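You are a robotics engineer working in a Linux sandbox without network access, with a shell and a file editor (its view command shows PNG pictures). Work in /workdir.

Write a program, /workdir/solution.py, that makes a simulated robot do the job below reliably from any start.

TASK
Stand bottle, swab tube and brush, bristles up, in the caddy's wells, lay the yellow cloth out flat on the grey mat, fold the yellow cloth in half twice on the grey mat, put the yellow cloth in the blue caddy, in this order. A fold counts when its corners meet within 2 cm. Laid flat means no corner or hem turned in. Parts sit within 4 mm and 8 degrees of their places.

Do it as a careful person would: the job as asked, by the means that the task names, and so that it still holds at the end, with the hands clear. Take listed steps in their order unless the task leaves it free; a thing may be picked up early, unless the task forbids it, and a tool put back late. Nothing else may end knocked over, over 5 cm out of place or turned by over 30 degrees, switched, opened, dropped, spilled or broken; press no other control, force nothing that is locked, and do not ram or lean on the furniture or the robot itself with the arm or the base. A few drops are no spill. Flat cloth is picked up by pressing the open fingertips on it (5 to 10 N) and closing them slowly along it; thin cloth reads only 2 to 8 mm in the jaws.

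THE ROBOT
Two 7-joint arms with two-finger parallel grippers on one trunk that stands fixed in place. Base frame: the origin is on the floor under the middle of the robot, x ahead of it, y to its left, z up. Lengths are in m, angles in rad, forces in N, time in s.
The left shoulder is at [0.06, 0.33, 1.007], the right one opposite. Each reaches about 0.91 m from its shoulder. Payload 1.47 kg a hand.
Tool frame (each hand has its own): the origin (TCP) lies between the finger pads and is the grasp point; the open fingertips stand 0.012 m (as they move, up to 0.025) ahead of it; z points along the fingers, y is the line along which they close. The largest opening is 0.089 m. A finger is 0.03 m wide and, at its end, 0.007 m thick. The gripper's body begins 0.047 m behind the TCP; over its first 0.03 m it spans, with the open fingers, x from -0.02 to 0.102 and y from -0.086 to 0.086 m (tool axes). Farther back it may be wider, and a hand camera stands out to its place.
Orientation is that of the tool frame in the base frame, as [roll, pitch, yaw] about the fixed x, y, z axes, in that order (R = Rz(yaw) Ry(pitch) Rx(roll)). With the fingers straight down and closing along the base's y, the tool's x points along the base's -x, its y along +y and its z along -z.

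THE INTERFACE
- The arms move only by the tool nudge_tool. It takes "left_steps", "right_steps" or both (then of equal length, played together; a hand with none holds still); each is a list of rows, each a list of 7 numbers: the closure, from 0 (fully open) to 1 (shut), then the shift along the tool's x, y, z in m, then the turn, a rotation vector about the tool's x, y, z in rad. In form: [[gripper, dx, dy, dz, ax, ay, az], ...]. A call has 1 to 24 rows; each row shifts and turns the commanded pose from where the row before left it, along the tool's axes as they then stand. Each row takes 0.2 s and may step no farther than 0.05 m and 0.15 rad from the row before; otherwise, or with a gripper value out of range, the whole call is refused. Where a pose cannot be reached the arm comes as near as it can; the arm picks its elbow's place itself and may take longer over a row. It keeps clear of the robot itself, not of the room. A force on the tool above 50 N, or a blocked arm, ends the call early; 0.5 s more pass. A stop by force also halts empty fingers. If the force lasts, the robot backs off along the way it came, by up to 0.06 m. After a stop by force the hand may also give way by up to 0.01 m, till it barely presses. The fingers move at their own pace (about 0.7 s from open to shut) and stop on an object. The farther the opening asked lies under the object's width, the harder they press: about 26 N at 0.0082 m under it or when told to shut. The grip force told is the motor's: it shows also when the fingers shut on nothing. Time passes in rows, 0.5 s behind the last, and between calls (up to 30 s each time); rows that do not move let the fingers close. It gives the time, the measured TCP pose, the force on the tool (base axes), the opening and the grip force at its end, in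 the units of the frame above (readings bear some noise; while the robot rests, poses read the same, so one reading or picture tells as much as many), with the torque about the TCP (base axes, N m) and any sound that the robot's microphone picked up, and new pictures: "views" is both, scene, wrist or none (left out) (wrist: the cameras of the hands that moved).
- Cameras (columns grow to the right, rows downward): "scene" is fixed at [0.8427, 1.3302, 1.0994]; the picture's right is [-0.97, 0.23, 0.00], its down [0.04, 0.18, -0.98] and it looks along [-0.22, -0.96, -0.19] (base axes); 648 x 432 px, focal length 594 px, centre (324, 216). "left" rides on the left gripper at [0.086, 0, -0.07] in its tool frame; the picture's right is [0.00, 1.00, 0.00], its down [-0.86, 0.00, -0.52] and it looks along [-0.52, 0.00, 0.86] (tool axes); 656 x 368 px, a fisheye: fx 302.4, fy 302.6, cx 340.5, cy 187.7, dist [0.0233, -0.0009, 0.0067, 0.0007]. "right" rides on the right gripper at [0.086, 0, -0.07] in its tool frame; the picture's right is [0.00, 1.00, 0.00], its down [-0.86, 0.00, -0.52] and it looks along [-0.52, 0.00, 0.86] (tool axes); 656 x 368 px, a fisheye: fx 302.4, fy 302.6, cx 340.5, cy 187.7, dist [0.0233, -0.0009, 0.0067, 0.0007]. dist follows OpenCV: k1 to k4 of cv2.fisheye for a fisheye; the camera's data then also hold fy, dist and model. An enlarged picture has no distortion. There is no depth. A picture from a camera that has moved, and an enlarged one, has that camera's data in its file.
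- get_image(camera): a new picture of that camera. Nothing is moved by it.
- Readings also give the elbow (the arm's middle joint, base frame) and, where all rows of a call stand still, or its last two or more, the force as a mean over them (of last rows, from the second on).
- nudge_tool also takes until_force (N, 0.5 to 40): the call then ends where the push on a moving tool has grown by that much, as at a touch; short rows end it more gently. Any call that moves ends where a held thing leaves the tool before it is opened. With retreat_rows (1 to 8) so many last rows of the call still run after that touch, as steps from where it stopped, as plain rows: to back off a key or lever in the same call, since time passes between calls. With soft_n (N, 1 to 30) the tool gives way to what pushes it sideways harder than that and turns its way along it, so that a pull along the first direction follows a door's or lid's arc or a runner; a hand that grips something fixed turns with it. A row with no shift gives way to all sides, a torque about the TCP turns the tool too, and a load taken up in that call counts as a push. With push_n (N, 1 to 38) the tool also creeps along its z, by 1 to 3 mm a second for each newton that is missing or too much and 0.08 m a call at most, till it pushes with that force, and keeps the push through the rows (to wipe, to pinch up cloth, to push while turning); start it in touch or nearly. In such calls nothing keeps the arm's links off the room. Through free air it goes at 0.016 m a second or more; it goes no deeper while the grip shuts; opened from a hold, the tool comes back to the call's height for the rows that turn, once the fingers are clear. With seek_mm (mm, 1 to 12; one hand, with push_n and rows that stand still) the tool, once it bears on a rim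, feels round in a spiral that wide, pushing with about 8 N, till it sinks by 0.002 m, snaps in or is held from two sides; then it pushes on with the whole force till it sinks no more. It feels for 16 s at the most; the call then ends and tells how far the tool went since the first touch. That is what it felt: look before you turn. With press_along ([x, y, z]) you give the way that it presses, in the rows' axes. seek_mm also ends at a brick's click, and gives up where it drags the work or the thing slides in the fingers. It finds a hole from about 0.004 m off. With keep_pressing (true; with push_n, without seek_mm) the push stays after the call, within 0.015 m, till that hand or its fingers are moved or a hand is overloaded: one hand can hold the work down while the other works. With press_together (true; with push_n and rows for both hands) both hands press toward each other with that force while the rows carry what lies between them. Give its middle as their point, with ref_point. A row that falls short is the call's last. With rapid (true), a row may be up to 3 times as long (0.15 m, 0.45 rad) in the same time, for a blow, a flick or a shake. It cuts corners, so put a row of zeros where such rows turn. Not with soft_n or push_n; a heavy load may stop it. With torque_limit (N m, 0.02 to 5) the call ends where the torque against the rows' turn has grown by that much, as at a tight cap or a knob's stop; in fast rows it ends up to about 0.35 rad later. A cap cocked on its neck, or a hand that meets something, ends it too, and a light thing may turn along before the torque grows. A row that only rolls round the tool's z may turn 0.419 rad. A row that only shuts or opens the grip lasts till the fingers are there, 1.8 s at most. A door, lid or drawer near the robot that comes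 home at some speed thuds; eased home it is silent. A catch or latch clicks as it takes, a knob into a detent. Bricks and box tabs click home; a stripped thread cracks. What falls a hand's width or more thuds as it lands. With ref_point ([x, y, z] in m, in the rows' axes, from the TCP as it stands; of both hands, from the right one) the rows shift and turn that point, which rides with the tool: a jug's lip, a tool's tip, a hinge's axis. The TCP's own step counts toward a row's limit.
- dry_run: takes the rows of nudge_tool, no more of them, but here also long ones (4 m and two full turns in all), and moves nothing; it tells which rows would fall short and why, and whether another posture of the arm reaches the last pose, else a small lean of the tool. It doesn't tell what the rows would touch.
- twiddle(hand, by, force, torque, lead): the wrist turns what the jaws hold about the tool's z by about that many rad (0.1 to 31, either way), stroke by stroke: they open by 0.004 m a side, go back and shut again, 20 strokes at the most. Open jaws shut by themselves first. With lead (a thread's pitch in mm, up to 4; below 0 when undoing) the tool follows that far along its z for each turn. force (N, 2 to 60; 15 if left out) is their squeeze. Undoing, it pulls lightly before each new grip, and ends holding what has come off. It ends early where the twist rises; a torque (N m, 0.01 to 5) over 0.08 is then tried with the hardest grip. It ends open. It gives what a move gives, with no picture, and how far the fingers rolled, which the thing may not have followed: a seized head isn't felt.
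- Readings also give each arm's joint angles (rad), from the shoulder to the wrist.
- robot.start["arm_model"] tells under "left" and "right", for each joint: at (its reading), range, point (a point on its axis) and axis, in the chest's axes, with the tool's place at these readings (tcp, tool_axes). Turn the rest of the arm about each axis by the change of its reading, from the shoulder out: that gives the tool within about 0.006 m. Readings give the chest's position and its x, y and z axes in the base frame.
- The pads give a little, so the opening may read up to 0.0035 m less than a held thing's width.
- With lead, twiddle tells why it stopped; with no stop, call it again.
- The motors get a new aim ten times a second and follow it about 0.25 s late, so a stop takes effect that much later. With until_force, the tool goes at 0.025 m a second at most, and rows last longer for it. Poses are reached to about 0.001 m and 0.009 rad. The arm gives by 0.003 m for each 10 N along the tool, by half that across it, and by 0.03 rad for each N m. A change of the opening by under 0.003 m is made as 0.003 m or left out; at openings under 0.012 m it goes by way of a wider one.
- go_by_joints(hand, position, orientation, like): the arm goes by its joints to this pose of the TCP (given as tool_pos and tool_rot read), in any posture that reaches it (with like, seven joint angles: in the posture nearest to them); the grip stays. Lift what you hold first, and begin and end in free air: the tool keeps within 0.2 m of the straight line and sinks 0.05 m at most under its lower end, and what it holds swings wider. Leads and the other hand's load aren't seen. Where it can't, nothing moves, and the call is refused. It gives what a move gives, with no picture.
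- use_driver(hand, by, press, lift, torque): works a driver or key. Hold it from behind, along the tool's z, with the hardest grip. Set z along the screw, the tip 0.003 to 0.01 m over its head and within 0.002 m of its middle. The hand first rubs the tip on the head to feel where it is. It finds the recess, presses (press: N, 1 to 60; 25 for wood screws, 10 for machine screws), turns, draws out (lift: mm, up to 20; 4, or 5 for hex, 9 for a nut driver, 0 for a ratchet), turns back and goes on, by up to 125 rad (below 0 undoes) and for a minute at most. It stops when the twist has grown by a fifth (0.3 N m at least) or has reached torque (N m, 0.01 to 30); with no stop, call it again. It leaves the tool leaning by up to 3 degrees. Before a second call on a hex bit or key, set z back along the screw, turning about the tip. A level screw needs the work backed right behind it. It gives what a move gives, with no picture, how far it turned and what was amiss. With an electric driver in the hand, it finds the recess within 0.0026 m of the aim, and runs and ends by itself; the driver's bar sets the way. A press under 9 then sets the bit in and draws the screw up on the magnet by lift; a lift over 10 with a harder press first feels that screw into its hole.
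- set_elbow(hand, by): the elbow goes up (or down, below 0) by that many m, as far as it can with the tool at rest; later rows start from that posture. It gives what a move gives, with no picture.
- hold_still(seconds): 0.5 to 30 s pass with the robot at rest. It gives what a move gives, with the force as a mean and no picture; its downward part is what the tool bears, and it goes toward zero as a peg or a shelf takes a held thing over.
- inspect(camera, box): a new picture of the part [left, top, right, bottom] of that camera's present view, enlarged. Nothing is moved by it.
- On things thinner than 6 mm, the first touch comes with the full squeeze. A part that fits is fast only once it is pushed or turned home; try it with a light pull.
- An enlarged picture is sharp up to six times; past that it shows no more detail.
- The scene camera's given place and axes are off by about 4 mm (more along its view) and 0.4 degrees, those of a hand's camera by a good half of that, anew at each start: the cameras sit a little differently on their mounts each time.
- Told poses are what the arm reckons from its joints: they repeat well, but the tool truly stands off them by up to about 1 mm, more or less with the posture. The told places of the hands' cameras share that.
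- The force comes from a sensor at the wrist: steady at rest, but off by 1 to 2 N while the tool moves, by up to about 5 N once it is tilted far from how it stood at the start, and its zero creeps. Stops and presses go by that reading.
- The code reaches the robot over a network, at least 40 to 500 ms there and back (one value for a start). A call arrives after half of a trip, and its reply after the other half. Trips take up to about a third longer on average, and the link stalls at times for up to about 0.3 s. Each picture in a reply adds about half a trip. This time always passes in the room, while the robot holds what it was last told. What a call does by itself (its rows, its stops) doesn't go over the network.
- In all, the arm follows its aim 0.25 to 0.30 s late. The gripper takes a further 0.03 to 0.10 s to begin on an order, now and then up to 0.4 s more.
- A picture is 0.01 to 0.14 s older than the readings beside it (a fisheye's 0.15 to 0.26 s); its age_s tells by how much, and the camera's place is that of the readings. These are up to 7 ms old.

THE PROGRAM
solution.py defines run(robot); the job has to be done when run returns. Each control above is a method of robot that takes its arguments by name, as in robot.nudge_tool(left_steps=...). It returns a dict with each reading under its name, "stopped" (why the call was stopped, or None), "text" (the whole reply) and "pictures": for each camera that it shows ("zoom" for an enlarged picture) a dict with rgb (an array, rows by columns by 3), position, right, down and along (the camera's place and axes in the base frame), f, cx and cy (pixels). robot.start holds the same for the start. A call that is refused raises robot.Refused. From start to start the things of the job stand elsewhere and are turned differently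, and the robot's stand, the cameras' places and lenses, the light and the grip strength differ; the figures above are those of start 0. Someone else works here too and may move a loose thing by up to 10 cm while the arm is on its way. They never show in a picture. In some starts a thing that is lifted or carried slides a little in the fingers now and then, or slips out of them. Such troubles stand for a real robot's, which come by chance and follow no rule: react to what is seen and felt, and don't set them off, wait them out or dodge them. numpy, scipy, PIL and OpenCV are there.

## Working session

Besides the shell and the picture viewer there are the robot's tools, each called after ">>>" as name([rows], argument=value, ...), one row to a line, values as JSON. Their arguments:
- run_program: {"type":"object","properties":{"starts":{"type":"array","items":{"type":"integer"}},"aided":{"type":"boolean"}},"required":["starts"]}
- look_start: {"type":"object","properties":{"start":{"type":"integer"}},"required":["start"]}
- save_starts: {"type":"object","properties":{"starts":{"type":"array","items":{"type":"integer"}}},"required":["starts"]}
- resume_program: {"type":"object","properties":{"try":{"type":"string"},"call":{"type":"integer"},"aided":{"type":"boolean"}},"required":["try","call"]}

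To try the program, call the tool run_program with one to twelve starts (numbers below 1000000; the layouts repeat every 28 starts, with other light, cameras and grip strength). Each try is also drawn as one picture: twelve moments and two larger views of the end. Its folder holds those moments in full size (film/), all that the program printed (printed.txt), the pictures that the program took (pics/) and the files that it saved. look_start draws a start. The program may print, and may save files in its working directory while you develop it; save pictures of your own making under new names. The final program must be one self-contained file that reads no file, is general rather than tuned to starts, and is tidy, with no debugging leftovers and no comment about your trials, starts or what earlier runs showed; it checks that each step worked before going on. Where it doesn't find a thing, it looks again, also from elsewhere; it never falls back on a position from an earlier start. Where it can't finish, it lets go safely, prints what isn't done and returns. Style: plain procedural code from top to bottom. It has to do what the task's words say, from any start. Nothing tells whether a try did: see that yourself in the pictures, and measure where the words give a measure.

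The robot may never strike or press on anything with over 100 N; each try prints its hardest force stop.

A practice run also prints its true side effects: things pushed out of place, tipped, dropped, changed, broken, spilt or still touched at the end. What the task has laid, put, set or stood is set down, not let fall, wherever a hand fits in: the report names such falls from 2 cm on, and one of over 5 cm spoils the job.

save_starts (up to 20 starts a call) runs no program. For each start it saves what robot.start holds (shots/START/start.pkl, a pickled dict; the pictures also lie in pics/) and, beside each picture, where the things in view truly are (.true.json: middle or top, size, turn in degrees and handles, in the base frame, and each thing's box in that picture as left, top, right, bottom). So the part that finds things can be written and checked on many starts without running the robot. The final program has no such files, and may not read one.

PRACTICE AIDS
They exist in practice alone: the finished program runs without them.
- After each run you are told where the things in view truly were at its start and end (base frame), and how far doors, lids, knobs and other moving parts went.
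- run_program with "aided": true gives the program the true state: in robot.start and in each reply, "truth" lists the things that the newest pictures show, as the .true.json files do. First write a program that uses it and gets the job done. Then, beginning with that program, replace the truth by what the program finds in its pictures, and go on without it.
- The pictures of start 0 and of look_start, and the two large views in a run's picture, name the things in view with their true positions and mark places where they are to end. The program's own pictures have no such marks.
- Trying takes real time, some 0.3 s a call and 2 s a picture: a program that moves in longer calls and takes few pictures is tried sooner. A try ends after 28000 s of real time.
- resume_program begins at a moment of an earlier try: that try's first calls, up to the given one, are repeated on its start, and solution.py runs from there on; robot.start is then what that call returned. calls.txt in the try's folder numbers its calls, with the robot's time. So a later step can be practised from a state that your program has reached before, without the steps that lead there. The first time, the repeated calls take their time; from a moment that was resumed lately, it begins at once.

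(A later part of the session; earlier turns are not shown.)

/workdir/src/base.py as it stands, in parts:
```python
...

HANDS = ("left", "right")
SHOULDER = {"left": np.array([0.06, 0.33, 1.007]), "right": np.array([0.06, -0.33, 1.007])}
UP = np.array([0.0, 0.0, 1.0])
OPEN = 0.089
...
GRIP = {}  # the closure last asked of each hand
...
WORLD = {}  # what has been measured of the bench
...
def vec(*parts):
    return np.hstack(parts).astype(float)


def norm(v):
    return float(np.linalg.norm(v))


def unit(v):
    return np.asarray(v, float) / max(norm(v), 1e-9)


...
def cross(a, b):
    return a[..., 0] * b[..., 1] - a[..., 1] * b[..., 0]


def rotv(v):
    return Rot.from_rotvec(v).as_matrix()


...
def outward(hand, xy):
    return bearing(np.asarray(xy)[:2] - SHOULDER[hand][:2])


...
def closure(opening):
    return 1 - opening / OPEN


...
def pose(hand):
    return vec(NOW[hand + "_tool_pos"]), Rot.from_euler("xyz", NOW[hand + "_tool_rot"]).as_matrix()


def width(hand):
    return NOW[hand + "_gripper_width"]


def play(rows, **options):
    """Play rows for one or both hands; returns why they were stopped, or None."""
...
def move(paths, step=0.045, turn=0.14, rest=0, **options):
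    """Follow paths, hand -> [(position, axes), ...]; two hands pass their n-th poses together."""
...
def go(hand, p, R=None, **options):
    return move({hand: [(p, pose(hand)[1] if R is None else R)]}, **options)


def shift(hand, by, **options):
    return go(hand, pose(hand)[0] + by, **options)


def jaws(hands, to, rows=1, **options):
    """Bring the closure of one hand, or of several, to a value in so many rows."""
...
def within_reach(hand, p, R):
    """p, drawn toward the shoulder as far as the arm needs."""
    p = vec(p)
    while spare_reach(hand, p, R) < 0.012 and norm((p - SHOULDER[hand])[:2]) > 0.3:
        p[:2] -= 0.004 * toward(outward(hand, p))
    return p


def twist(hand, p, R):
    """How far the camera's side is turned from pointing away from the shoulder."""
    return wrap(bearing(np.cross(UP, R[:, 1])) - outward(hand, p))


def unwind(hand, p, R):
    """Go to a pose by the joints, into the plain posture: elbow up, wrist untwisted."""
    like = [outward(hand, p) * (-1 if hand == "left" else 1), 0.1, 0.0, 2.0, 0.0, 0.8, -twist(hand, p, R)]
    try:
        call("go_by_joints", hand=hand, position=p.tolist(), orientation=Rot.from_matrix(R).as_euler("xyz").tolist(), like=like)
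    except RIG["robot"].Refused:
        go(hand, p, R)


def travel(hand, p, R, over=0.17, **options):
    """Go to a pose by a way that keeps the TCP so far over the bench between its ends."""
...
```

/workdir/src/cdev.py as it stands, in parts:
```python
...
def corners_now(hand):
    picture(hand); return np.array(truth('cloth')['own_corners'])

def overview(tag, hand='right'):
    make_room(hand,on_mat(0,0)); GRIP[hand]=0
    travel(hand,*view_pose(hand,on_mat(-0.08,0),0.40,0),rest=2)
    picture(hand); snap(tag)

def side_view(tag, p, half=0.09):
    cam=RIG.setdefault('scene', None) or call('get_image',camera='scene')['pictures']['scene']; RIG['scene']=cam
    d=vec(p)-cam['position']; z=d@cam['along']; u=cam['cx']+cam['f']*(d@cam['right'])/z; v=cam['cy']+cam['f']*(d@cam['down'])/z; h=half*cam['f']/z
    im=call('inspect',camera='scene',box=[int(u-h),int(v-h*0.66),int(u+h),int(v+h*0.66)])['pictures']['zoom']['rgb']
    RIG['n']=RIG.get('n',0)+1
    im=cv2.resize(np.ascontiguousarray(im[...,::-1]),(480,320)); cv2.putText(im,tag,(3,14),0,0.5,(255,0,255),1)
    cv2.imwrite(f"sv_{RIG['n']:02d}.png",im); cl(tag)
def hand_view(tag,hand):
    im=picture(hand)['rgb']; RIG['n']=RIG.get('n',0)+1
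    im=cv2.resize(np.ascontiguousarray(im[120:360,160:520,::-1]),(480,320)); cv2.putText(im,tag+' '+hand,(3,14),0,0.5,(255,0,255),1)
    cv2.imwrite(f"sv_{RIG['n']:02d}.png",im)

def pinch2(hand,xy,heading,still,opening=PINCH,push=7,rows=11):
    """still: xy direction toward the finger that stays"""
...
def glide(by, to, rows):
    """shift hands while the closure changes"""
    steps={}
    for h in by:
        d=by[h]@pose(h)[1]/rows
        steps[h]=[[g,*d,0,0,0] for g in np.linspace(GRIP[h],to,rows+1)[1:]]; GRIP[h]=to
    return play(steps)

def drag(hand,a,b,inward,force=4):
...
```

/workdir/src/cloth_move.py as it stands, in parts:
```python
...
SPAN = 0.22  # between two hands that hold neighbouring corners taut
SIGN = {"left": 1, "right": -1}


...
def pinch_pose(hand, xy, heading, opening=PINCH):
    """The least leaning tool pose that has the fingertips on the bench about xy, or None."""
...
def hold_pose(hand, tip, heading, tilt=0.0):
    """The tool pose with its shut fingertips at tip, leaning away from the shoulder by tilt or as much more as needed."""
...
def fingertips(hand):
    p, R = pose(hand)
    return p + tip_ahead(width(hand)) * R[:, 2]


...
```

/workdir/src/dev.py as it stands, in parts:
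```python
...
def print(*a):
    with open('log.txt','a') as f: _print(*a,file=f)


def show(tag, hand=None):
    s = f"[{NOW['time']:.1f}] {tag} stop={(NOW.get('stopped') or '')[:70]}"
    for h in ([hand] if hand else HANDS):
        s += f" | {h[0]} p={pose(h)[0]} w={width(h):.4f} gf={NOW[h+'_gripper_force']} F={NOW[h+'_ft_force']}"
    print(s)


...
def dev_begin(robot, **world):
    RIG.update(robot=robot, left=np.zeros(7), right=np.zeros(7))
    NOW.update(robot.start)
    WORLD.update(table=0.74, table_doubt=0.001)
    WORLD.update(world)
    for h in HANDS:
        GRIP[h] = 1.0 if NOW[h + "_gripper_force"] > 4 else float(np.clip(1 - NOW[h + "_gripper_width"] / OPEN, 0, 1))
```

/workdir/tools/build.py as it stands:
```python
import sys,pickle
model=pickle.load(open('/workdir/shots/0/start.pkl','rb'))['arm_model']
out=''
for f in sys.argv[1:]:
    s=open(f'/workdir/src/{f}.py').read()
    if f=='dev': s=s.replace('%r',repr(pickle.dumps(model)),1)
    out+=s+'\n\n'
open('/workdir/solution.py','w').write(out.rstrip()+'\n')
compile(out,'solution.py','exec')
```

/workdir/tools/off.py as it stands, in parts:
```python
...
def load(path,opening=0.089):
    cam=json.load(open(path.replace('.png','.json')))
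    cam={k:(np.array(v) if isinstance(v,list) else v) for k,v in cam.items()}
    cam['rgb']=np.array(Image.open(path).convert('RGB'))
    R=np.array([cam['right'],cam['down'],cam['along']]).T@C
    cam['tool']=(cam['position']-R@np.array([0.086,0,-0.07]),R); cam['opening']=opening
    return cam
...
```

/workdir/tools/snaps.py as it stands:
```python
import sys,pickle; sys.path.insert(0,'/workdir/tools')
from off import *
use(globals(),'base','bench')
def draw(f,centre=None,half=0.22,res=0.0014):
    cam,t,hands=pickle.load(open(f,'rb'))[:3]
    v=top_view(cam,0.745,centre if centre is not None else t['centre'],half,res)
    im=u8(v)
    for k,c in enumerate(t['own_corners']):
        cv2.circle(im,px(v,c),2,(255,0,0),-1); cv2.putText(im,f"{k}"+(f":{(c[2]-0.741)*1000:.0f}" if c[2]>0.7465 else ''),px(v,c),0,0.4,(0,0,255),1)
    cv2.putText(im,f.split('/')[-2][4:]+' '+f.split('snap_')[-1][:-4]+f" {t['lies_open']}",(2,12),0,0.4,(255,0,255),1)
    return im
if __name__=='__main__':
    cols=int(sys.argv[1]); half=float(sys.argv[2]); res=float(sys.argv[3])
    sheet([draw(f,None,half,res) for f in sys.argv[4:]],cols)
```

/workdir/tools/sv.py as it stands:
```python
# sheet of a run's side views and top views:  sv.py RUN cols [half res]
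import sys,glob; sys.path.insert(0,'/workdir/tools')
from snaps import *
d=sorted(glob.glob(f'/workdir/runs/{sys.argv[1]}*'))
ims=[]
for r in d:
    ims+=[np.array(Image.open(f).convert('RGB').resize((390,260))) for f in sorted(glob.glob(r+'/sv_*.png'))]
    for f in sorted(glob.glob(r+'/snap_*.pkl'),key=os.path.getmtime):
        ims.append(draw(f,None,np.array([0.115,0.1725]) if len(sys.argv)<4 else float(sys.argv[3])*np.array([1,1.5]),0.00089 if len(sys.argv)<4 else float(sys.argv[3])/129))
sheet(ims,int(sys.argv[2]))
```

View /workdir/out/t.jpg

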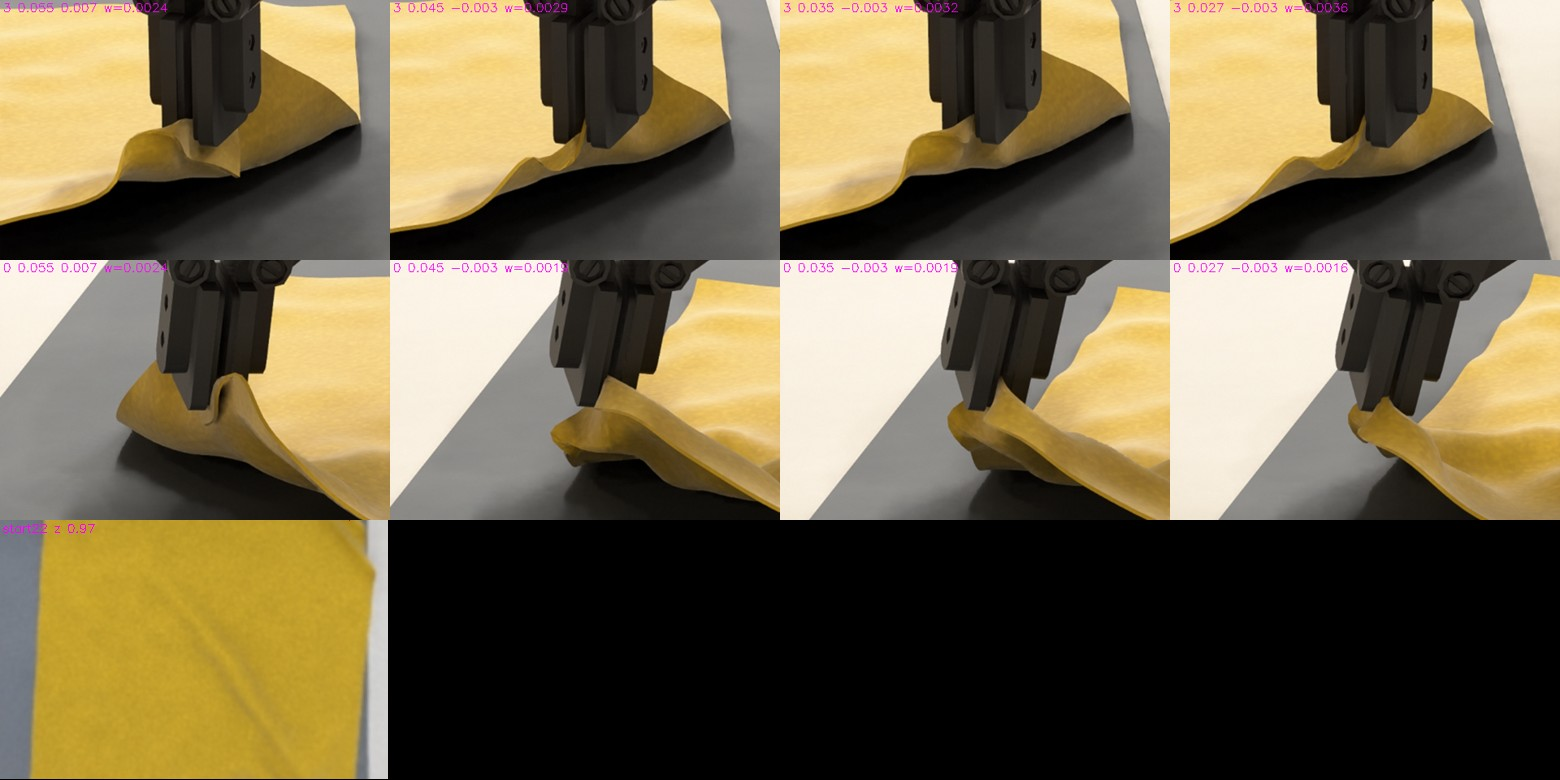

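```bash
cd /workdir && cat > src/c5.py <<'EOF'
def run(robot):
    dev_begin(robot, edge=0.495); WORLD['mat']=vec(0.71,0.08,0)
    c=corners_now('right')[:,:2]
    c[1]+=vec(-0.002,0.002)
    iL=unit(vec(-1,-1)); iR=unit(vec(-1,1))
    A,B=0.023,-0.006
    pinch2('left',c[0]+(A+B)/2*iL,-np.pi/4,iL,opening=A-B,rows=7)
    pinch2('right',c[1]+(A+B)/2*iR,np.pi/4,iR,opening=A-B,rows=7)
    a={h:fingertips(h) for h in HANDS}; hd={'left':(-np.pi/4,-np.pi/4),'right':(np.pi/4,3*np.pi/4)}
    b={'left':vec(c[3][0]+0.016,a['left'][1]),'right':vec(c[2][0]+0.016,a['right'][1])}
    def at(t,lift=0):
        return {h:hold_pose(h,vec((a[h][:2]+b[h])/2+(a[h][:2]-b[h])/2*np.cos(t)*(1-0.08*np.sin(t)),0.748+lift+0.115*np.sin(t)),np.interp(t,[0,np.pi],hd[h])) for h in HANDS}
    def arc(ts): 
        s=[at(t) for t in ts]; move({h:[k[h] for k in s] for h in HANDS},step=0.02); show('arc')
    arc(np.linspace(0.2,np.pi/2,6)); side_view('top',fingertips('left')-0.03*UP,0.12)
    arc(np.linspace(np.pi/2,np.pi-0.06,7)[1:]); side_view('down',fingertips('left')); hand_view('down','left'); hand_view('down','right')
    p=fingertips('left')
    glide({h:vec(-0.012,SIGN[h]*0.012,0) for h in HANDS},closure(0.03),4); side_view('open',p); hand_view('open','left'); hand_view('open','right')
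    move({h:[(pose(h)[0]+0.06*UP,pose(h)[1])] for h in HANDS},step=0.015)
    side_view('up',p)
    overview('z')
EOF
python3 tools/build.py base bench cloth_see cloth_move dev cdev c5
```

```text
(no output)
```

>>> resume_program(try="028_start22", call=73, aided=true)

```text
start 22: the program ran to its end; ended at 198 s after 29 calls; force stops 0; side effects: none; picture: runs/032_start22/film.png
truly, at the start (base frame, m): flux cleaner bottle middle [0.509, 0.312, 0.79], turned 45.0 degrees; swab tube middle [0.691, 0.524, 0.784], turned 52.0 degrees; flux brush middle [0.538, 0.463, 0.747], turned 176.0 degrees; yellow cloth middle [0.779, 0.403, 0.757], its own corners [[0.805, 0.424, 0.741], [0.87, 0.33, 0.741], [0.835, 0.332, 0.75], [0.646, 0.465, 0.741]], 33% lying open; grey mat top [0.71, 0.08, 0.742], turned -90.0 degrees; blue caddy top [0.647, -0.24, 0.744], turned -90.0 degrees
truly, at the end (base frame, m): flux cleaner bottle middle [0.509, 0.312, 0.79], turned 45.0 degrees; swab tube middle [0.691, 0.524, 0.784], turned 52.0 degrees; flux brush middle [0.538, 0.463, 0.747], turned 176.0 degrees; yellow cloth middle [0.654, 0.074, 0.747], its own corners [[0.798, 0.113, 0.743], [0.568, -0.042, 0.762], [0.559, -0.059, 0.744], [0.565, 0.233, 0.745]], 60% lying open; grey mat top [0.71, 0.08, 0.742], turned -90.0 degrees; blue caddy top [0.647, -0.24, 0.744], turned -90.0 degrees; blue caddy middle [0.675, -0.24, 0.76], turned -90.0 degrees
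```

```bash
cd /workdir && cat runs/032_start22/log.txt | cut -c1-220 && python3 tools/sv.py 032 3
```

```text
[167.8] pinched stop= | l p=[0.8325 0.2178 0.7721] w=0.0012 gf=5.5 F=[-0.4, 0.1, 0.3]
[176.8] pinched stop= | r p=[ 0.8287 -0.0477  0.7729] w=0.0019 gf=9.3 F=[0.4, 0.2, 0.7]
[178.6] arc stop=stopped in row 5 (left hand): the held thing left the tool; the comman | l p=[0.8186 0.2121 0.8204] w=0.0000 gf=0.1 F=[-0.3, -0.1, 0.7] | r p=[ 0.8127 -0.0426  0.8214] w=0.0016 gf=8.6 F=[-0.1, 0.4, 0.1]
    top own [[0.852,0.228,0.743],[0.819,-0.045,0.801],[0.56,-0.06,0.744],[0.565,0.234,0.745]] open 0.96 top 0.801 
[183.4] arc stop= | l p=[0.582  0.211  0.7792] w=0.0000 gf=0.1 F=[-0.3, 0.0, 0.4] | r p=[ 0.5736 -0.0381  0.7795] w=0.0016 gf=8.6 F=[0.1, 0.1, 0.3]
    down own [[0.798,0.112,0.743],[0.578,-0.043,0.759],[0.559,-0.059,0.744],[0.565,0.233,0.745]] open 0.6 top 0.769 
    open own [[0.798,0.113,0.743],[0.573,-0.05,0.757],[0.559,-0.059,0.744],[0.565,0.233,0.745]] open 0.6 top 0.769 
    up own [[0.798,0.113,0.743],[0.568,-0.042,0.762],[0.559,-0.059,0.744],[0.565,0.233,0.745]] open 0.6 top 0.769 
park left [0.56, -0.555, -0.949, 2.457, -0.447, 0.545, -0.101]
    z own [[0.798,0.113,0.743],[0.568,-0.042,0.762],[0.559,-0.059,0.744],[0.565,0.233,0.745]] open 0.6 top 0.769 
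```

View /workdir/out/t.jpg

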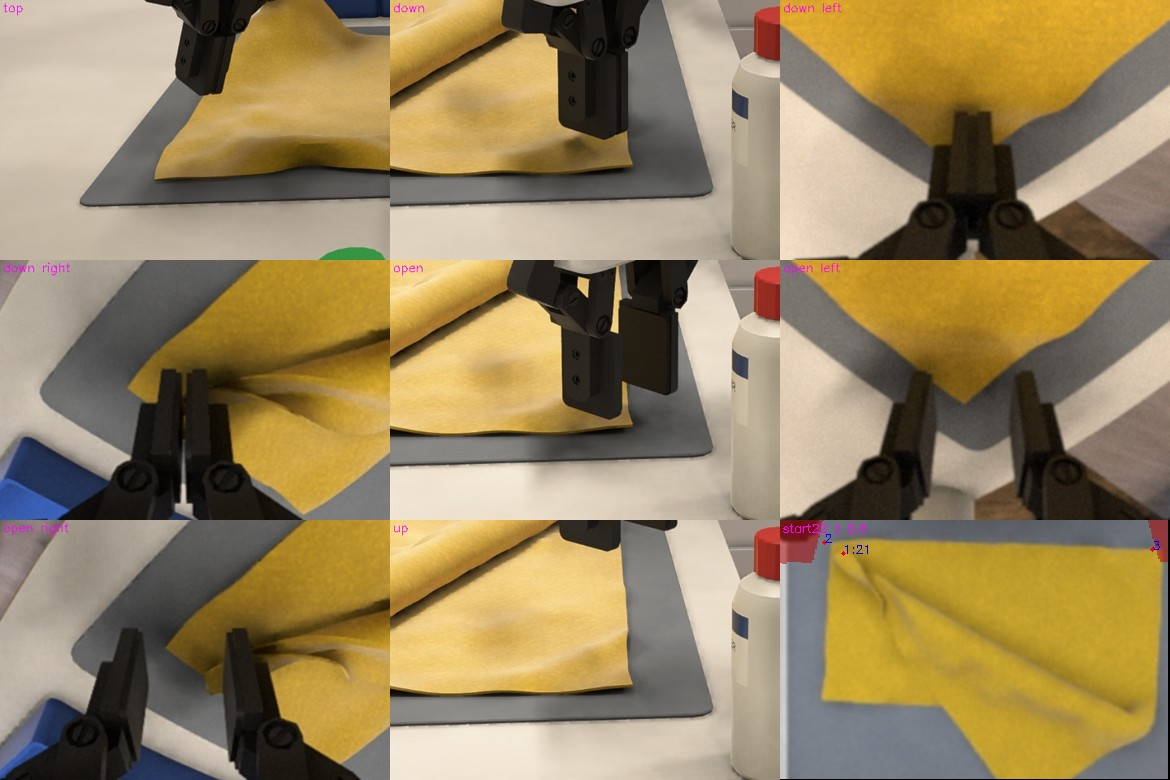

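```bash
cd /workdir && sed -i 's/A,B=0.023,-0.006/A,B=0.031,-0.005/; s/rows=7/rows=8/g; s/+0.016,a\[/+0.021,a[/g' src/c5.py && sed -i 's/(1-0.08\*np.sin(t)),0.748/(1-0.08*np.sin(t))-vec(0,SIGN[h]*0.003*np.sin(t)),0.748/' src/c5.py && python3 tools/build.py base bench cloth_see cloth_move dev cdev c5
```

```text
(no output)
```

>>> resume_program(try="028_start22", call=73, aided=true)

```text
start 22: the program ran to its end; ended at 197 s after 29 calls; force stops 0; side effects: none; picture: runs/033_start22/film.png
truly, at the start (base frame, m): flux cleaner bottle middle [0.509, 0.312, 0.79], turned 45.0 degrees; swab tube middle [0.691, 0.524, 0.784], turned 52.0 degrees; flux brush middle [0.538, 0.463, 0.747], turned 176.0 degrees; yellow cloth middle [0.779, 0.403, 0.757], its own corners [[0.805, 0.424, 0.741], [0.87, 0.33, 0.741], [0.835, 0.332, 0.75], [0.646, 0.465, 0.741]], 33% lying open; grey mat top [0.71, 0.08, 0.742], turned -90.0 degrees; blue caddy top [0.647, -0.24, 0.744], turned -90.0 degrees
truly, at the end (base frame, m): flux cleaner bottle middle [0.509, 0.312, 0.79], turned 45.0 degrees; swab tube middle [0.691, 0.524, 0.784], turned 52.0 degrees; flux brush middle [0.538, 0.463, 0.747], turned 176.0 degrees; yellow cloth middle [0.643, 0.062, 0.748], its own corners [[0.796, 0.085, 0.743], [0.578, -0.05, 0.773], [0.554, -0.057, 0.744], [0.575, 0.235, 0.744]], 57% lying open; grey mat top [0.71, 0.08, 0.742], turned -90.0 degrees; blue caddy top [0.647, -0.24, 0.744], turned -90.0 degrees; blue caddy middle [0.675, -0.24, 0.76], turned -90.0 degrees
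```

```bash
cd /workdir && cat runs/033_start22/log.txt | cut -c1-220 && python3 tools/sv.py 033 3
```

```text
[166.4] pinched stop= | l p=[0.8272 0.2132 0.7739] w=0.0000 gf=22.4 F=[-0.2, -0.2, 0.4]
[175.6] pinched stop= | r p=[ 0.8239 -0.0425  0.7727] w=0.0024 gf=27.7 F=[0.1, 0.2, 0.1]
[178.9] arc stop= | l p=[0.7101 0.2017 0.8875] w=0.0000 gf=22.7 F=[-0.1, -0.2, 0.7] | r p=[ 0.7034 -0.0306  0.8886] w=0.0024 gf=27.6 F=[0.1, 0.4, -0.2]
    top own [[0.842,0.134,0.743],[0.707,-0.037,0.867],[0.555,-0.057,0.744],[0.574,0.235,0.744]] open 0.72 top 0.879 
[182.6] arc stop= | l p=[0.5866 0.206  0.7801] w=0.0000 gf=22.4 F=[-0.3, -0.4, 0.4] | r p=[ 0.58   -0.0332  0.7801] w=0.0024 gf=27.8 F=[-0.3, 0.1, 0.9]
    down own [[0.796,0.085,0.743],[0.585,-0.038,0.758],[0.554,-0.056,0.744],[0.574,0.235,0.744]] open 0.57 top 0.774 
    open own [[0.796,0.085,0.743],[0.575,-0.048,0.769],[0.554,-0.057,0.744],[0.575,0.235,0.744]] open 0.57 top 0.773 
    up own [[0.796,0.085,0.743],[0.578,-0.05,0.773],[0.554,-0.057,0.744],[0.575,0.235,0.744]] open 0.57 top 0.773 
park left [0.579, -0.567, -0.972, 2.457, -0.468, 0.543, -0.089]
    z own [[0.796,0.085,0.743],[0.578,-0.05,0.773],[0.554,-0.057,0.744],[0.575,0.235,0.744]] open 0.57 top 0.773 
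```

View /workdir/out/t.jpg

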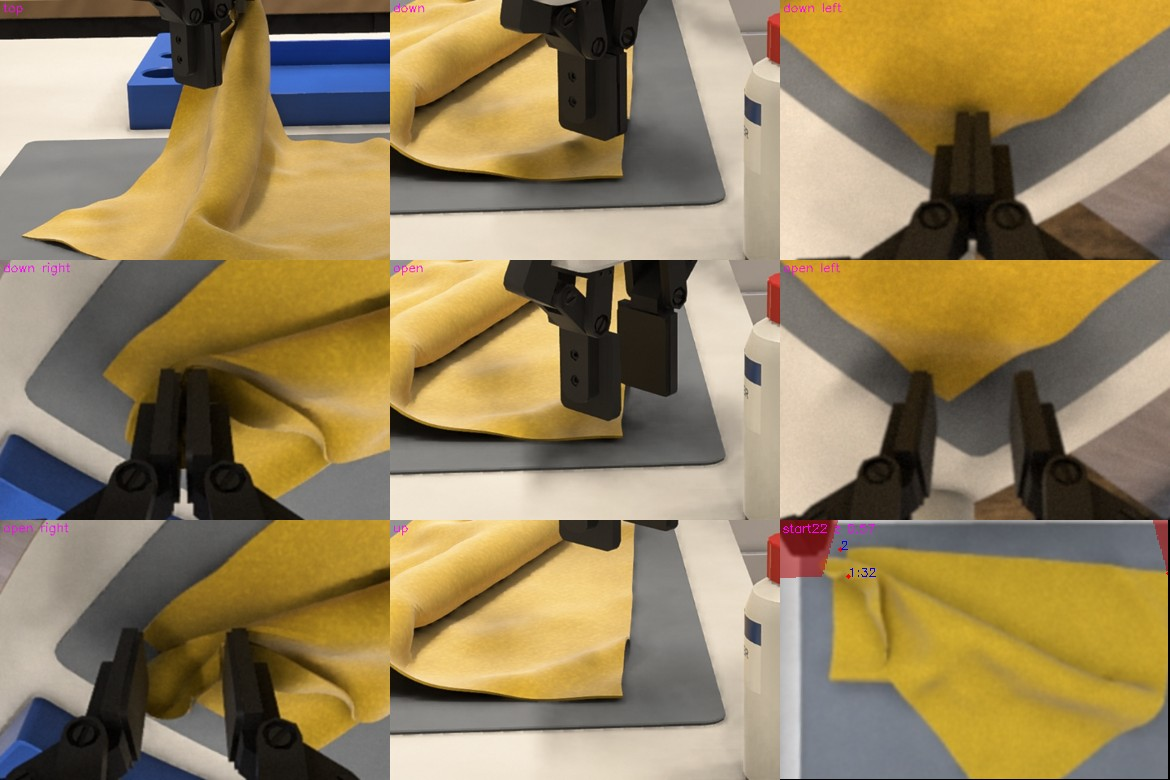

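```bash
cd /workdir && cat > src/c6.py <<'EOF'
def pinch3(hand,tip,inward,heading,a,b,roll,off,push=7):
    opening=a-b; rows=int(opening/0.0045)
    p,R=pinch_pose(hand,tip+(a+b)/2*inward,heading,opening)
    tilt=np.arccos(-R[2,2])
    p=p+vec((off-0.009)*R[:2,0]*min(1,tilt/0.15),0)
    Q=rotv(roll*vec(np.cross(vec(inward,0),UP)[:2],0))   # outer finger goes down
    ft=p+0.025*R[:,2]; R=Q@R; p=ft-0.025*R[:,2]
    GRIP[hand]=closure(opening)
    travel(hand,p+0.012*UP,R,over=0.05)
    go(hand, p - 0.008 * UP, R, step=0.005, until_force=3)
    press = {"push_n": push, "press_along": (-UP @ R).tolist()}
    jaws(hand, GRIP[hand], rows=2, **press)
    d=vec(inward,0)@R*opening/2/rows
    play({hand:[[g,*d,0,0,0] for g in np.linspace(GRIP[hand],1,rows+1)[1:]]},**press); GRIP[hand]=1.0
    return tilt, (R[2,1]*np.sign(R[:2,1]@inward))

def run(robot):
    dev_begin(robot, edge=0.495); WORLD['mat']=vec(0.71,0.08,0)
    c0=corners_now('right')[:,:2]
    for a,b,roll,off in [(0.031,-0.005,0.08,0.009),(0.031,-0.005,0.08,0.013),(0.031,-0.005,0.0,0.013),(0.026,-0.008,0.08,0.012),(0.036,-0.008,0.05,0.012),(0.031,-0.005,0.13,0.012),(0.031,-0.005,0.0,0.009),(0.022,-0.005,0.1,0.012)]:
        for h,k,inward,hd in (('left',0,unit(vec(-1,-1)),-np.pi/4),('right',1,unit(vec(-1,1)),np.pi/4)):
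            c=corners_now(h)[:,:2]
            t=pinch3(h,c[k],inward,hd,a,b,roll,off); p,R=pose(h); w=width(h)
            shift(h,vec(0.015*inward,0.04),step=0.01,rest=2); w2=width(h); c2=corners_now(h)
            tip=(c2[k]-fingertips(h))@R
            go(h,p+0.005*UP,step=0.01)
            glide({h:vec(-0.02*inward,0)},closure(0.04),4); shift(h,0.03*UP)
            c3=corners_now(h)[:,:2]
            print(h[0],a,b,roll,off,np.round(t,2),'w',w,w2,'tip',np.round(tip*1000),'left at',np.round((c3[k]-c[k])*1000),'body',np.round(np.abs(c2[2:,:2]-c[2:]).max()*1000))
            if norm(c3[k]-c0[k])>0.005:
                make=globals()['make_room']; globals()['make_room']=lambda *a:None
                drag(h,c3[k]+0.012*inward,c0[k]+0.011*inward,inward); globals()['make_room']=make
    overview('z')
EOF
python3 tools/build.py base bench cloth_see cloth_move dev cdev c6
```

```text
(no output)
```

>>> resume_program(try="028_start22", call=73, aided=true)

```text
start 22: the program ran to its end; ended at 503 s after 246 calls; force stops 0; side effects: none; picture: runs/034_start22/film.png
truly, at the start (base frame, m): flux cleaner bottle middle [0.509, 0.312, 0.79], turned 45.0 degrees; swab tube middle [0.691, 0.524, 0.784], turned 52.0 degrees; flux brush middle [0.538, 0.463, 0.747], turned 176.0 degrees; yellow cloth middle [0.779, 0.403, 0.757], its own corners [[0.805, 0.424, 0.741], [0.87, 0.33, 0.741], [0.835, 0.332, 0.75], [0.646, 0.465, 0.741]], 33% lying open; grey mat top [0.71, 0.08, 0.742], turned -90.0 degrees; blue caddy top [0.647, -0.24, 0.744], turned -90.0 degrees
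truly, at the end (base frame, m): flux cleaner bottle middle [0.509, 0.312, 0.79], turned 45.0 degrees; swab tube middle [0.691, 0.524, 0.784], turned 52.0 degrees; flux brush middle [0.538, 0.463, 0.747], turned 176.0 degrees; yellow cloth middle [0.733, 0.076, 0.744], its own corners [[0.883, 0.218, 0.743], [0.864, -0.063, 0.743], [0.586, -0.067, 0.744], [0.592, 0.225, 0.744]], 99% lying open; grey mat top [0.71, 0.08, 0.742], turned -90.0 degrees; blue caddy top [0.647, -0.24, 0.744], turned -90.0 degrees; blue caddy middle [0.675, -0.24, 0.76], turned -90.0 degrees
```

```bash
cd /workdir && cat runs/034_start22/log.txt | cut -c1-220
```

```text
l 0.031 -0.005 0.08 0.009 [0.45 0.08] w 0.0 0.0 tip [-23. -41.  30.] left at [-4. -5.] body 0.0
r 0.031 -0.005 0.08 0.009 [0.6  0.08] w 0.0019 0.0019 tip [-7.  1. -3.] left at [-9. 10.] body 0.0
l 0.031 -0.005 0.08 0.013 [0.45 0.08] w 0.0 0.0 tip [-16. -37.  17.] left at [-1. -5.] body 0.0
r 0.031 -0.005 0.08 0.013 [0.6  0.08] w 0.0029 0.0029 tip [-9.  1. -2.] left at [-7.  6.] body 1.0
l 0.031 -0.005 0.0 0.013 [0.5 0. ] w 0.0024 0.0024 tip [-13.  -1.  -1.] left at [-10.  -3.] body 0.0
r 0.031 -0.005 0.0 0.013 [ 0.65 -0.  ] w 0.0024 0.0024 tip [-14.   1.   1.] left at [-7. 10.] body 3.0
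l 0.026 -0.008 0.08 0.012 [0.55 0.08] w 0.0016 0.0016 tip [-7. -1. -0.] left at [-2. -3.] body 1.0
r 0.026 -0.008 0.08 0.012 [0.65 0.08] w 0.0016 0.0016 tip [-10.   1.   2.] left at [-9.  6.] body 0.0
l 0.036 -0.008 0.05 0.012 [0.55 0.05] w 0.0016 0.0016 tip [-12.  -0.   1.] left at [-13.  -3.] body 2.0
r 0.036 -0.008 0.05 0.012 [0.65 0.05] w 0.0019 0.0019 tip [-14.   1.  -0.] left at [-14.  13.] body 1.0
travel fell short left [0.8522 0.2145 0.7872] [0.8641 0.2115 0.7822] [0.0, 1.477, 0.206, 0.333, 0.312, 1.038, -0.881]
l 0.031 -0.005 0.13 0.012 [0.55 0.13] w 0.0012 0.0012 tip [-12. -10.   6.] left at [-12.  -4.] body 1.0
r 0.031 -0.005 0.13 0.012 [0.65 0.13] w 0.0024 0.0024 tip [-8.  1.  4.] left at [-10.  11.] body 3.0
l 0.031 -0.005 0.0 0.009 [0.6 0. ] w 0.0019 0.0019 tip [-13.  -1.   1.] left at [-9. -3.] body 10.0
r 0.031 -0.005 0.0 0.009 [ 0.7 -0. ] w 0.0024 0.0024 tip [-6.  1. -8.] left at [-1.  0.] body 5.0
l 0.022 -0.005 0.1 0.012 [0.55 0.1 ] w 0.0 0.0 tip [-26. -40.  29.] left at [-1.  0.] body 0.0
r 0.022 -0.005 0.1 0.012 [0.7 0.1] w 0.0024 0.0024 tip [-3.  1. -8.] left at [-6.  2.] body 1.0
park left [-0.775, -0.321, 0.332, 2.431, 0.604, 0.592, -0.867]
    z own [[0.883,0.218,0.743],[0.864,-0.063,0.743],[0.586,-0.067,0.744],[0.592,0.225,0.744]] open 0.99 top 0.752 
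```

```bash
cd /workdir && cat > src/c5.py <<'EOF'
def run(robot):
    dev_begin(robot, edge=0.495); WORLD['mat']=vec(0.71,0.08,0)
    c=corners_now('right')[:,:2]
    iL=unit(vec(1,-1)); iR=unit(vec(1,1))
    A,B=0.030,-0.005
    hd={'left':(-3*np.pi/4,-np.pi/4),'right':(-np.pi/4,-np.pi/4)}
    pinch2('right',c[2]+(A+B)/2*iR,hd['right'][0],iR,opening=A-B,rows=8)
    pinch2('left',c[3]+(A+B)/2*iL,hd['left'][0],iL,opening=A-B,rows=8)
    a={h:fingertips(h) for h in HANDS}
    b={'left':vec(c[0][0]-0.021,a['left'][1]),'right':vec(c[1][0]-0.021,a['right'][1])}
    def at(t,lift=0):
        return {h:hold_pose(h,vec((a[h][:2]+b[h])/2+(a[h][:2]-b[h])/2*np.cos(t)*(1-0.08*np.sin(t))-vec(0,SIGN[h]*0.003*np.sin(t)),0.748+lift+0.115*np.sin(t)),np.interp(t,[0,np.pi],hd[h])) for h in HANDS}
    def arc(ts): 
        s=[at(t) for t in ts]; move({h:[k[h] for k in s] for h in HANDS},step=0.02); show('arc')
    arc(np.linspace(0.2,np.pi/2,6)); side_view('top',fingertips('left')-0.03*UP,0.12)
    arc(np.linspace(np.pi/2,np.pi-0.06,7)[1:]); side_view('down',fingertips('left')); hand_view('down','left'); hand_view('down','right')
    p=fingertips('left')
    glide({h:vec(0.012,SIGN[h]*0.012,0) for h in HANDS},closure(0.03),4); side_view('open',p); hand_view('open','left'); hand_view('open','right')
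    move({h:[(within_reach(h,pose(h)[0]+0.06*UP,pose(h)[1]),pose(h)[1])] for h in HANDS},step=0.015)
    side_view('up',p)
    overview('z')
EOF
python3 tools/build.py base bench cloth_see cloth_move dev cdev c5
```

```text
(no output)
```

>>> resume_program(try="028_start22", call=73, aided=true)

```text
start 22: the program ran to its end; ended at 195 s after 31 calls; force stops 0; side effects: none; picture: runs/035_start22/film.png
truly, at the start (base frame, m): flux cleaner bottle middle [0.509, 0.312, 0.79], turned 45.0 degrees; swab tube middle [0.691, 0.524, 0.784], turned 52.0 degrees; flux brush middle [0.538, 0.463, 0.747], turned 176.0 degrees; yellow cloth middle [0.779, 0.403, 0.757], its own corners [[0.805, 0.424, 0.741], [0.87, 0.33, 0.741], [0.835, 0.332, 0.75], [0.646, 0.465, 0.741]], 33% lying open; grey mat top [0.71, 0.08, 0.742], turned -90.0 degrees; blue caddy top [0.647, -0.24, 0.744], turned -90.0 degrees
truly, at the end (base frame, m): flux cleaner bottle middle [0.509, 0.312, 0.79], turned 45.0 degrees; swab tube middle [0.691, 0.524, 0.784], turned 52.0 degrees; flux brush middle [0.538, 0.463, 0.747], turned 176.0 degrees; yellow cloth middle [0.705, 0.091, 0.744], its own corners [[0.855, 0.233, 0.743], [0.847, -0.062, 0.748], [0.551, -0.048, 0.746], [0.584, 0.226, 0.743]], 98% lying open; grey mat top [0.71, 0.08, 0.742], turned -90.0 degrees; blue caddy top [0.647, -0.24, 0.744], turned -90.0 degrees
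```

```bash
cd /workdir && cat runs/035_start22/log.txt | cut -c1-220 && python3 tools/sv.py 035 3
```

```text
[165.6] pinched stop= | r p=[ 0.5778 -0.0348  0.7714] w=0.0016 gf=27.8 F=[0.0, 0.1, 0.3]
[176.5] pinched stop= | l p=[0.586  0.2144 0.7729] w=0.0024 gf=7.2 F=[-0.2, -0.1, 0.3]
[178.5] arc stop= | l p=[0.6177 0.2126 0.8444] w=0.0024 gf=6.8 F=[-0.2, 0.2, 0.3] | r p=[ 0.6161 -0.0325  0.851 ] w=0.0012 gf=28.0 F=[0.0, 0.5, 0.0]
    top own [[0.855,0.233,0.743],[0.847,-0.062,0.748],[0.616,-0.033,0.828],[0.617,0.212,0.823]] open 0.87 top 0.834 
[179.9] arc stop= | l p=[0.6182 0.2118 0.845 ] w=0.0024 gf=6.9 F=[-0.4, -0.6, 0.0] | r p=[ 0.6322 -0.0325  0.8553] w=0.0012 gf=28.2 F=[-0.1, 0.3, 0.2]
    down own [[0.855,0.233,0.743],[0.847,-0.062,0.748],[0.633,-0.033,0.832],[0.617,0.211,0.824]] open 0.85 top 0.835 
    open own [[0.855,0.233,0.743],[0.847,-0.062,0.748],[0.551,-0.048,0.746],[0.584,0.226,0.743]] open 0.98 top 0.757 
    up own [[0.855,0.233,0.743],[0.847,-0.062,0.748],[0.551,-0.048,0.746],[0.584,0.226,0.743]] open 0.98 top 0.757 
travel fell short left [0.6184 0.217  0.8847] [0.5 0.5 1. ] [0.389, 1.314, -1.325, 0.49, -1.897, -1.656, 1.042]
park left [0.258, -0.401, -0.665, 2.47, -0.065, 0.49, -0.377]
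    z own [[0.855,0.233,0.743],[0.847,-0.062,0.748],[0.551,-0.048,0.746],[0.584,0.226,0.743]] open 0.98 top 0.757 
```

View /workdir/out/t.jpg

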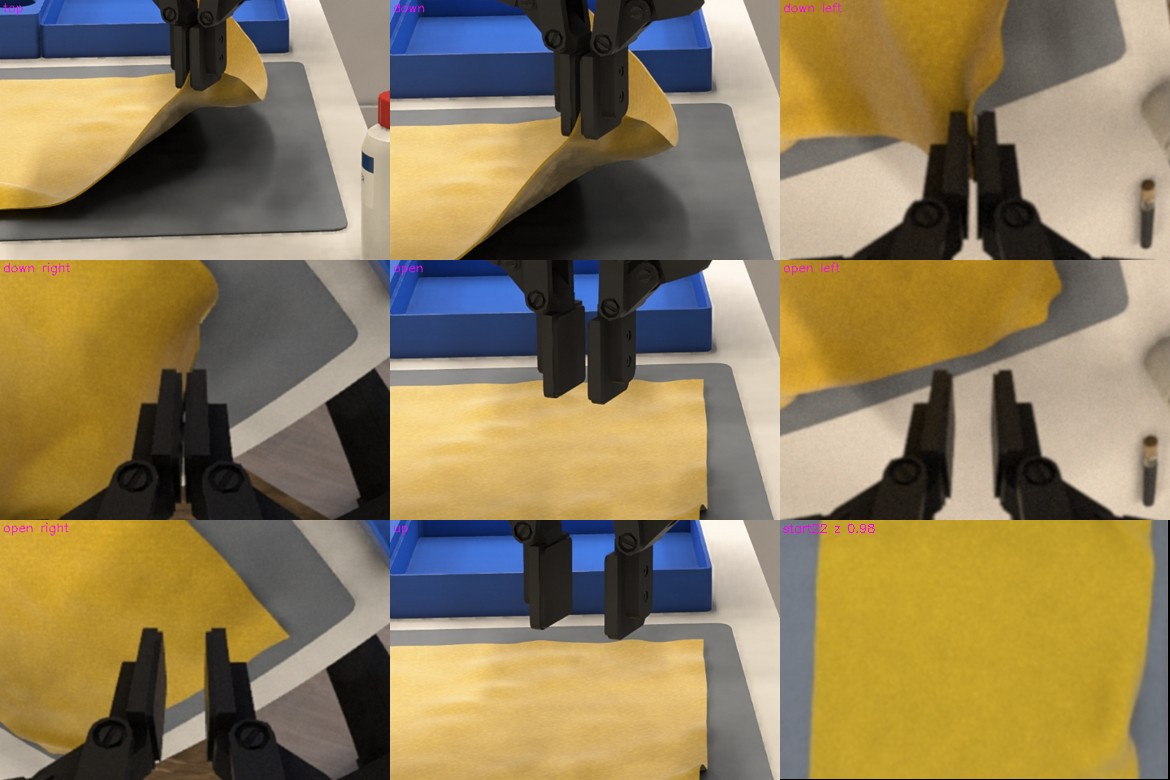

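```bash
cd /workdir && python3 -c "
import pickle
m=pickle.load(open('shots/0/start.pkl','rb'))['arm_model']
for h in m:
    print(h,type(m[h]), [ (j['range']) for j in (m[h]['joints'] if isinstance(m[h],dict) and 'joints' in m[h] else [])] or str(m[h])[:600])
"; cat tools/kin.py | head -60; sed -n 74,90p runs/035_start22/calls.txt
```

```text
left <class 'dict'> {'at': [1.53816, -0.6819, -1.26467, 1.89874, -0.64839, 1.50046, -2.73319], 'range': [[-3.05433, 3.05433], [-2.02458, 2.05949], [-3.05433, 3.05433], [-0.05236, 3.15905], [-3.05433, 3.05433], [-1.65806, 3.10669], [-3.05433, 3.05433]], 'point': [[0.06, 0.33, 0.0], [0.06, 0.33, 0.0], [0.054, 0.5146, 0.2275], [0.1044, 0.5039, 0.2375], [0.4406, 0.4098, 0.2751], [0.4406, 0.4098, 0.2751], [0.5105, 0.3799, 0.1781]], 'axis': [[0.0, 0.0, -1.0], [0.9995, 0.0326, 0.0], [0.0205, -0.6299, -0.7764], [0.2771, 0.7498, -0.6009], [-0.916, 0.3949, 0.0703], [0.396, 0.9183, 0.0019], [-0.0008, -0.0017, 1.0]], 'slides
right <class 'dict'> {'at': [0.44872, 0.12095, 0.23859, 1.66504, -0.02932, 1.35961, -2.45044], 'range': [[-3.05433, 3.05433], [-2.02458, 2.05949], [-3.05433, 3.05433], [-0.05236, 3.15905], [-3.05433, 3.05433], [-1.65806, 3.10669], [-3.05433, 3.05433]], 'point': [[0.06, -0.33, 0.0], [0.06, -0.33, 0.0], [0.0918, -0.3147, 0.2909], [0.1321, -0.2815, 0.2847], [0.4039, -0.0593, 0.2885], [0.4039, -0.0593, 0.2885], [0.4624, -0.0108, 0.1915]], 'axis': [[0.0, 0.0, 1.0], [-0.4338, 0.901, 0.0], [0.1087, 0.0523, 0.9927], [-0.6329, 0.7737, 0.0285], [0.7529, 0.6237, -0.21], [-0.6379, 0.7701, -0.0002], [-0.0001, -0.0004, -1.0]], 
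import numpy as np, pickle
from scipy.spatial.transform import Rotation as Rot
from scipy.optimize import least_squares
MODEL=pickle.load(open('/workdir/shots/0/start.pkl','rb'))['arm_model']
CH=np.array([0,0,1.007])
def rv(v): return Rot.from_rotvec(v).as_matrix()
def fk(hand,q,full=False):
    m=MODEL[hand]; R=np.eye(3); t=np.zeros(3); pts=[]; axs=[]
    for i in range(7):
        a=np.array(m['axis'][i]); a=a/np.linalg.norm(a); p=np.array(m['point'][i])
        pts.append(R@p+t+CH); axs.append(R@a)
        Ri=rv(a*(q[i]-m['at'][i])); t=R@(p-Ri@p)+t; R=R@Ri
    P=R@np.array(m['tcp'])+t+CH; T=R@np.array(m['tool_axes']).T
    return (P,T,np.array(pts),np.array(axs)) if full else (P,T)
def ik(hand,p,R,q0,it=80):
    q=np.array(q0,float); rng=np.array(MODEL[hand]['range'])
    for _ in range(it):
        P,T,pts,axs=fk(hand,q,True)
        e=np.r_[p-P,0.3*Rot.from_matrix(R@T.T).as_rotvec()]
        if np.linalg.norm(e)<1e-4: break
        J=np.vstack([np.cross(axs,P-pts).T,0.3*axs.T])
        dq=J.T@np.linalg.solve(J@J.T+1e-4*np.eye(6),e)
        q=np.clip(q+dq*min(1,0.3/np.abs(dq).max()),rng[:,0]+.03,rng[:,1]-.03)
    return q,np.linalg.norm(e)
def lean(az,tilt,roll=0):
    # az: direction the fingers lean to; roll 0: camera on the outer/upper side
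    return rv([0,0,az])@rv([0,-tilt,0])@np.diag([1.,-1,-1])@rv([0,0,roll])
74 156.8 s get_image
75 159.4 s nudge_tool
76 161.2 s nudge_tool
77 162.3 s nudge_tool
78 164.7 s nudge_tool
79 165.6 s nudge_tool
80 169.1 s go_by_joints
81 170.2 s nudge_tool
82 172.2 s nudge_tool
83 173.3 s nudge_tool
84 175.6 s nudge_tool
85 176.5 s nudge_tool
86 178.5 s nudge_tool
87 178.6 s get_image
88 178.9 s inspect
89 179.9 s nudge_tool
90 180.0 s inspect
```

```bash
cd /workdir && python3 - <<'EOF'
s=open('src/base.py').read()
s=s.replace('''like = [outward(hand, p) * (-1 if hand == "left" else 1), 0.1, 0.0, 2.0, 0.0, 0.8, -twist(hand, p, R)]''','''like = [-SIGN[hand] * outward(hand, p), 0.1, 0.0, 2.0, 0.0, 0.8, SIGN[hand] * twist(hand, p, R)]''')
s=s.replace('''HANDS = ("left", "right")\n''','''HANDS = ("left", "right")\nSIGN = {"left": 1, "right": -1}\n''')
open('src/base.py','w').write(s)
s=open('src/cloth_move.py').read()
s=s.replace('''SIGN = {"left": 1, "right": -1}\n''','')
open('src/cloth_move.py','w').write(s)
EOF
sed -i 's/A,B=0.030,-0.005/A,B=0.032,-0.004/' src/c5.py; python3 tools/build.py base bench cloth_see cloth_move dev cdev c5
```

```text
(no output)
```

>>> resume_program(try="028_start22", call=73, aided=true)

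```text
start 22: the program ran to its end; ended at 195 s after 28 calls; force stops 0; side effects: none; picture: runs/036_start22/film.png
truly, at the start (base frame, m): flux cleaner bottle middle [0.509, 0.312, 0.79], turned 45.0 degrees; swab tube middle [0.691, 0.524, 0.784], turned 52.0 degrees; flux brush middle [0.538, 0.463, 0.747], turned 176.0 degrees; yellow cloth middle [0.779, 0.403, 0.757], its own corners [[0.805, 0.424, 0.741], [0.87, 0.33, 0.741], [0.835, 0.332, 0.75], [0.646, 0.465, 0.741]], 33% lying open; grey mat top [0.71, 0.08, 0.742], turned -90.0 degrees; blue caddy top [0.647, -0.24, 0.744], turned -90.0 degrees
truly, at the end (base frame, m): flux cleaner bottle middle [0.509, 0.312, 0.79], turned 45.0 degrees; swab tube middle [0.691, 0.524, 0.784], turned 52.0 degrees; flux brush middle [0.538, 0.463, 0.747], turned 176.0 degrees; yellow cloth middle [0.788, 0.094, 0.746], its own corners [[0.861, 0.233, 0.743], [0.843, -0.061, 0.748], [0.871, -0.035, 0.743], [0.846, 0.231, 0.755]], 50% lying open; grey mat top [0.71, 0.08, 0.742], turned -90.0 degrees; blue caddy top [0.647, -0.24, 0.744], turned -90.0 degrees; blue caddy middle [0.675, -0.24, 0.76], turned -90.0 degrees
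```

```bash
cd /workdir && cat runs/036_start22/log.txt | cut -c1-220 && python3 tools/sv.py 036 3
```

```text
[165.6] pinched stop= | r p=[ 0.5786 -0.0344  0.7714] w=0.0016 gf=27.8 F=[0.0, 0.2, 0.3]
[176.5] pinched stop= | l p=[0.5876 0.2127 0.7726] w=0.0024 gf=5.4 F=[0.0, -0.1, 0.7]
[179.7] arc stop= | l p=[0.7091 0.2104 0.8868] w=0.0024 gf=6.2 F=[-0.5, -0.5, 0.3] | r p=[ 0.7025 -0.0327  0.8877] w=0.0012 gf=28.1 F=[0.2, 0.2, 0.2]
    top own [[0.86,0.233,0.743],[0.843,-0.061,0.748],[0.705,-0.033,0.865],[0.708,0.208,0.867]] open 0.57 top 0.878 
[183.4] arc stop= | l p=[0.8222 0.2136 0.7832] w=0.0024 gf=5.2 F=[-0.2, -0.1, 0.1] | r p=[ 0.8198 -0.0393  0.7795] w=0.0012 gf=27.9 F=[-0.1, 0.2, 0.2]
    down own [[0.86,0.233,0.743],[0.844,-0.061,0.748],[0.831,-0.036,0.759],[0.83,0.21,0.765]] open 0.48 top 0.776 
    open own [[0.86,0.233,0.743],[0.843,-0.061,0.748],[0.836,-0.04,0.771],[0.846,0.231,0.755]] open 0.49 top 0.773 
    up own [[0.861,0.233,0.743],[0.843,-0.061,0.748],[0.871,-0.035,0.743],[0.846,0.231,0.755]] open 0.5 top 0.759 
park left [0.061, -0.358, -0.469, 2.473, 0.117, 0.492, -0.513]
    z own [[0.861,0.233,0.743],[0.843,-0.061,0.748],[0.871,-0.035,0.743],[0.846,0.231,0.755]] open 0.5 top 0.759 
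```

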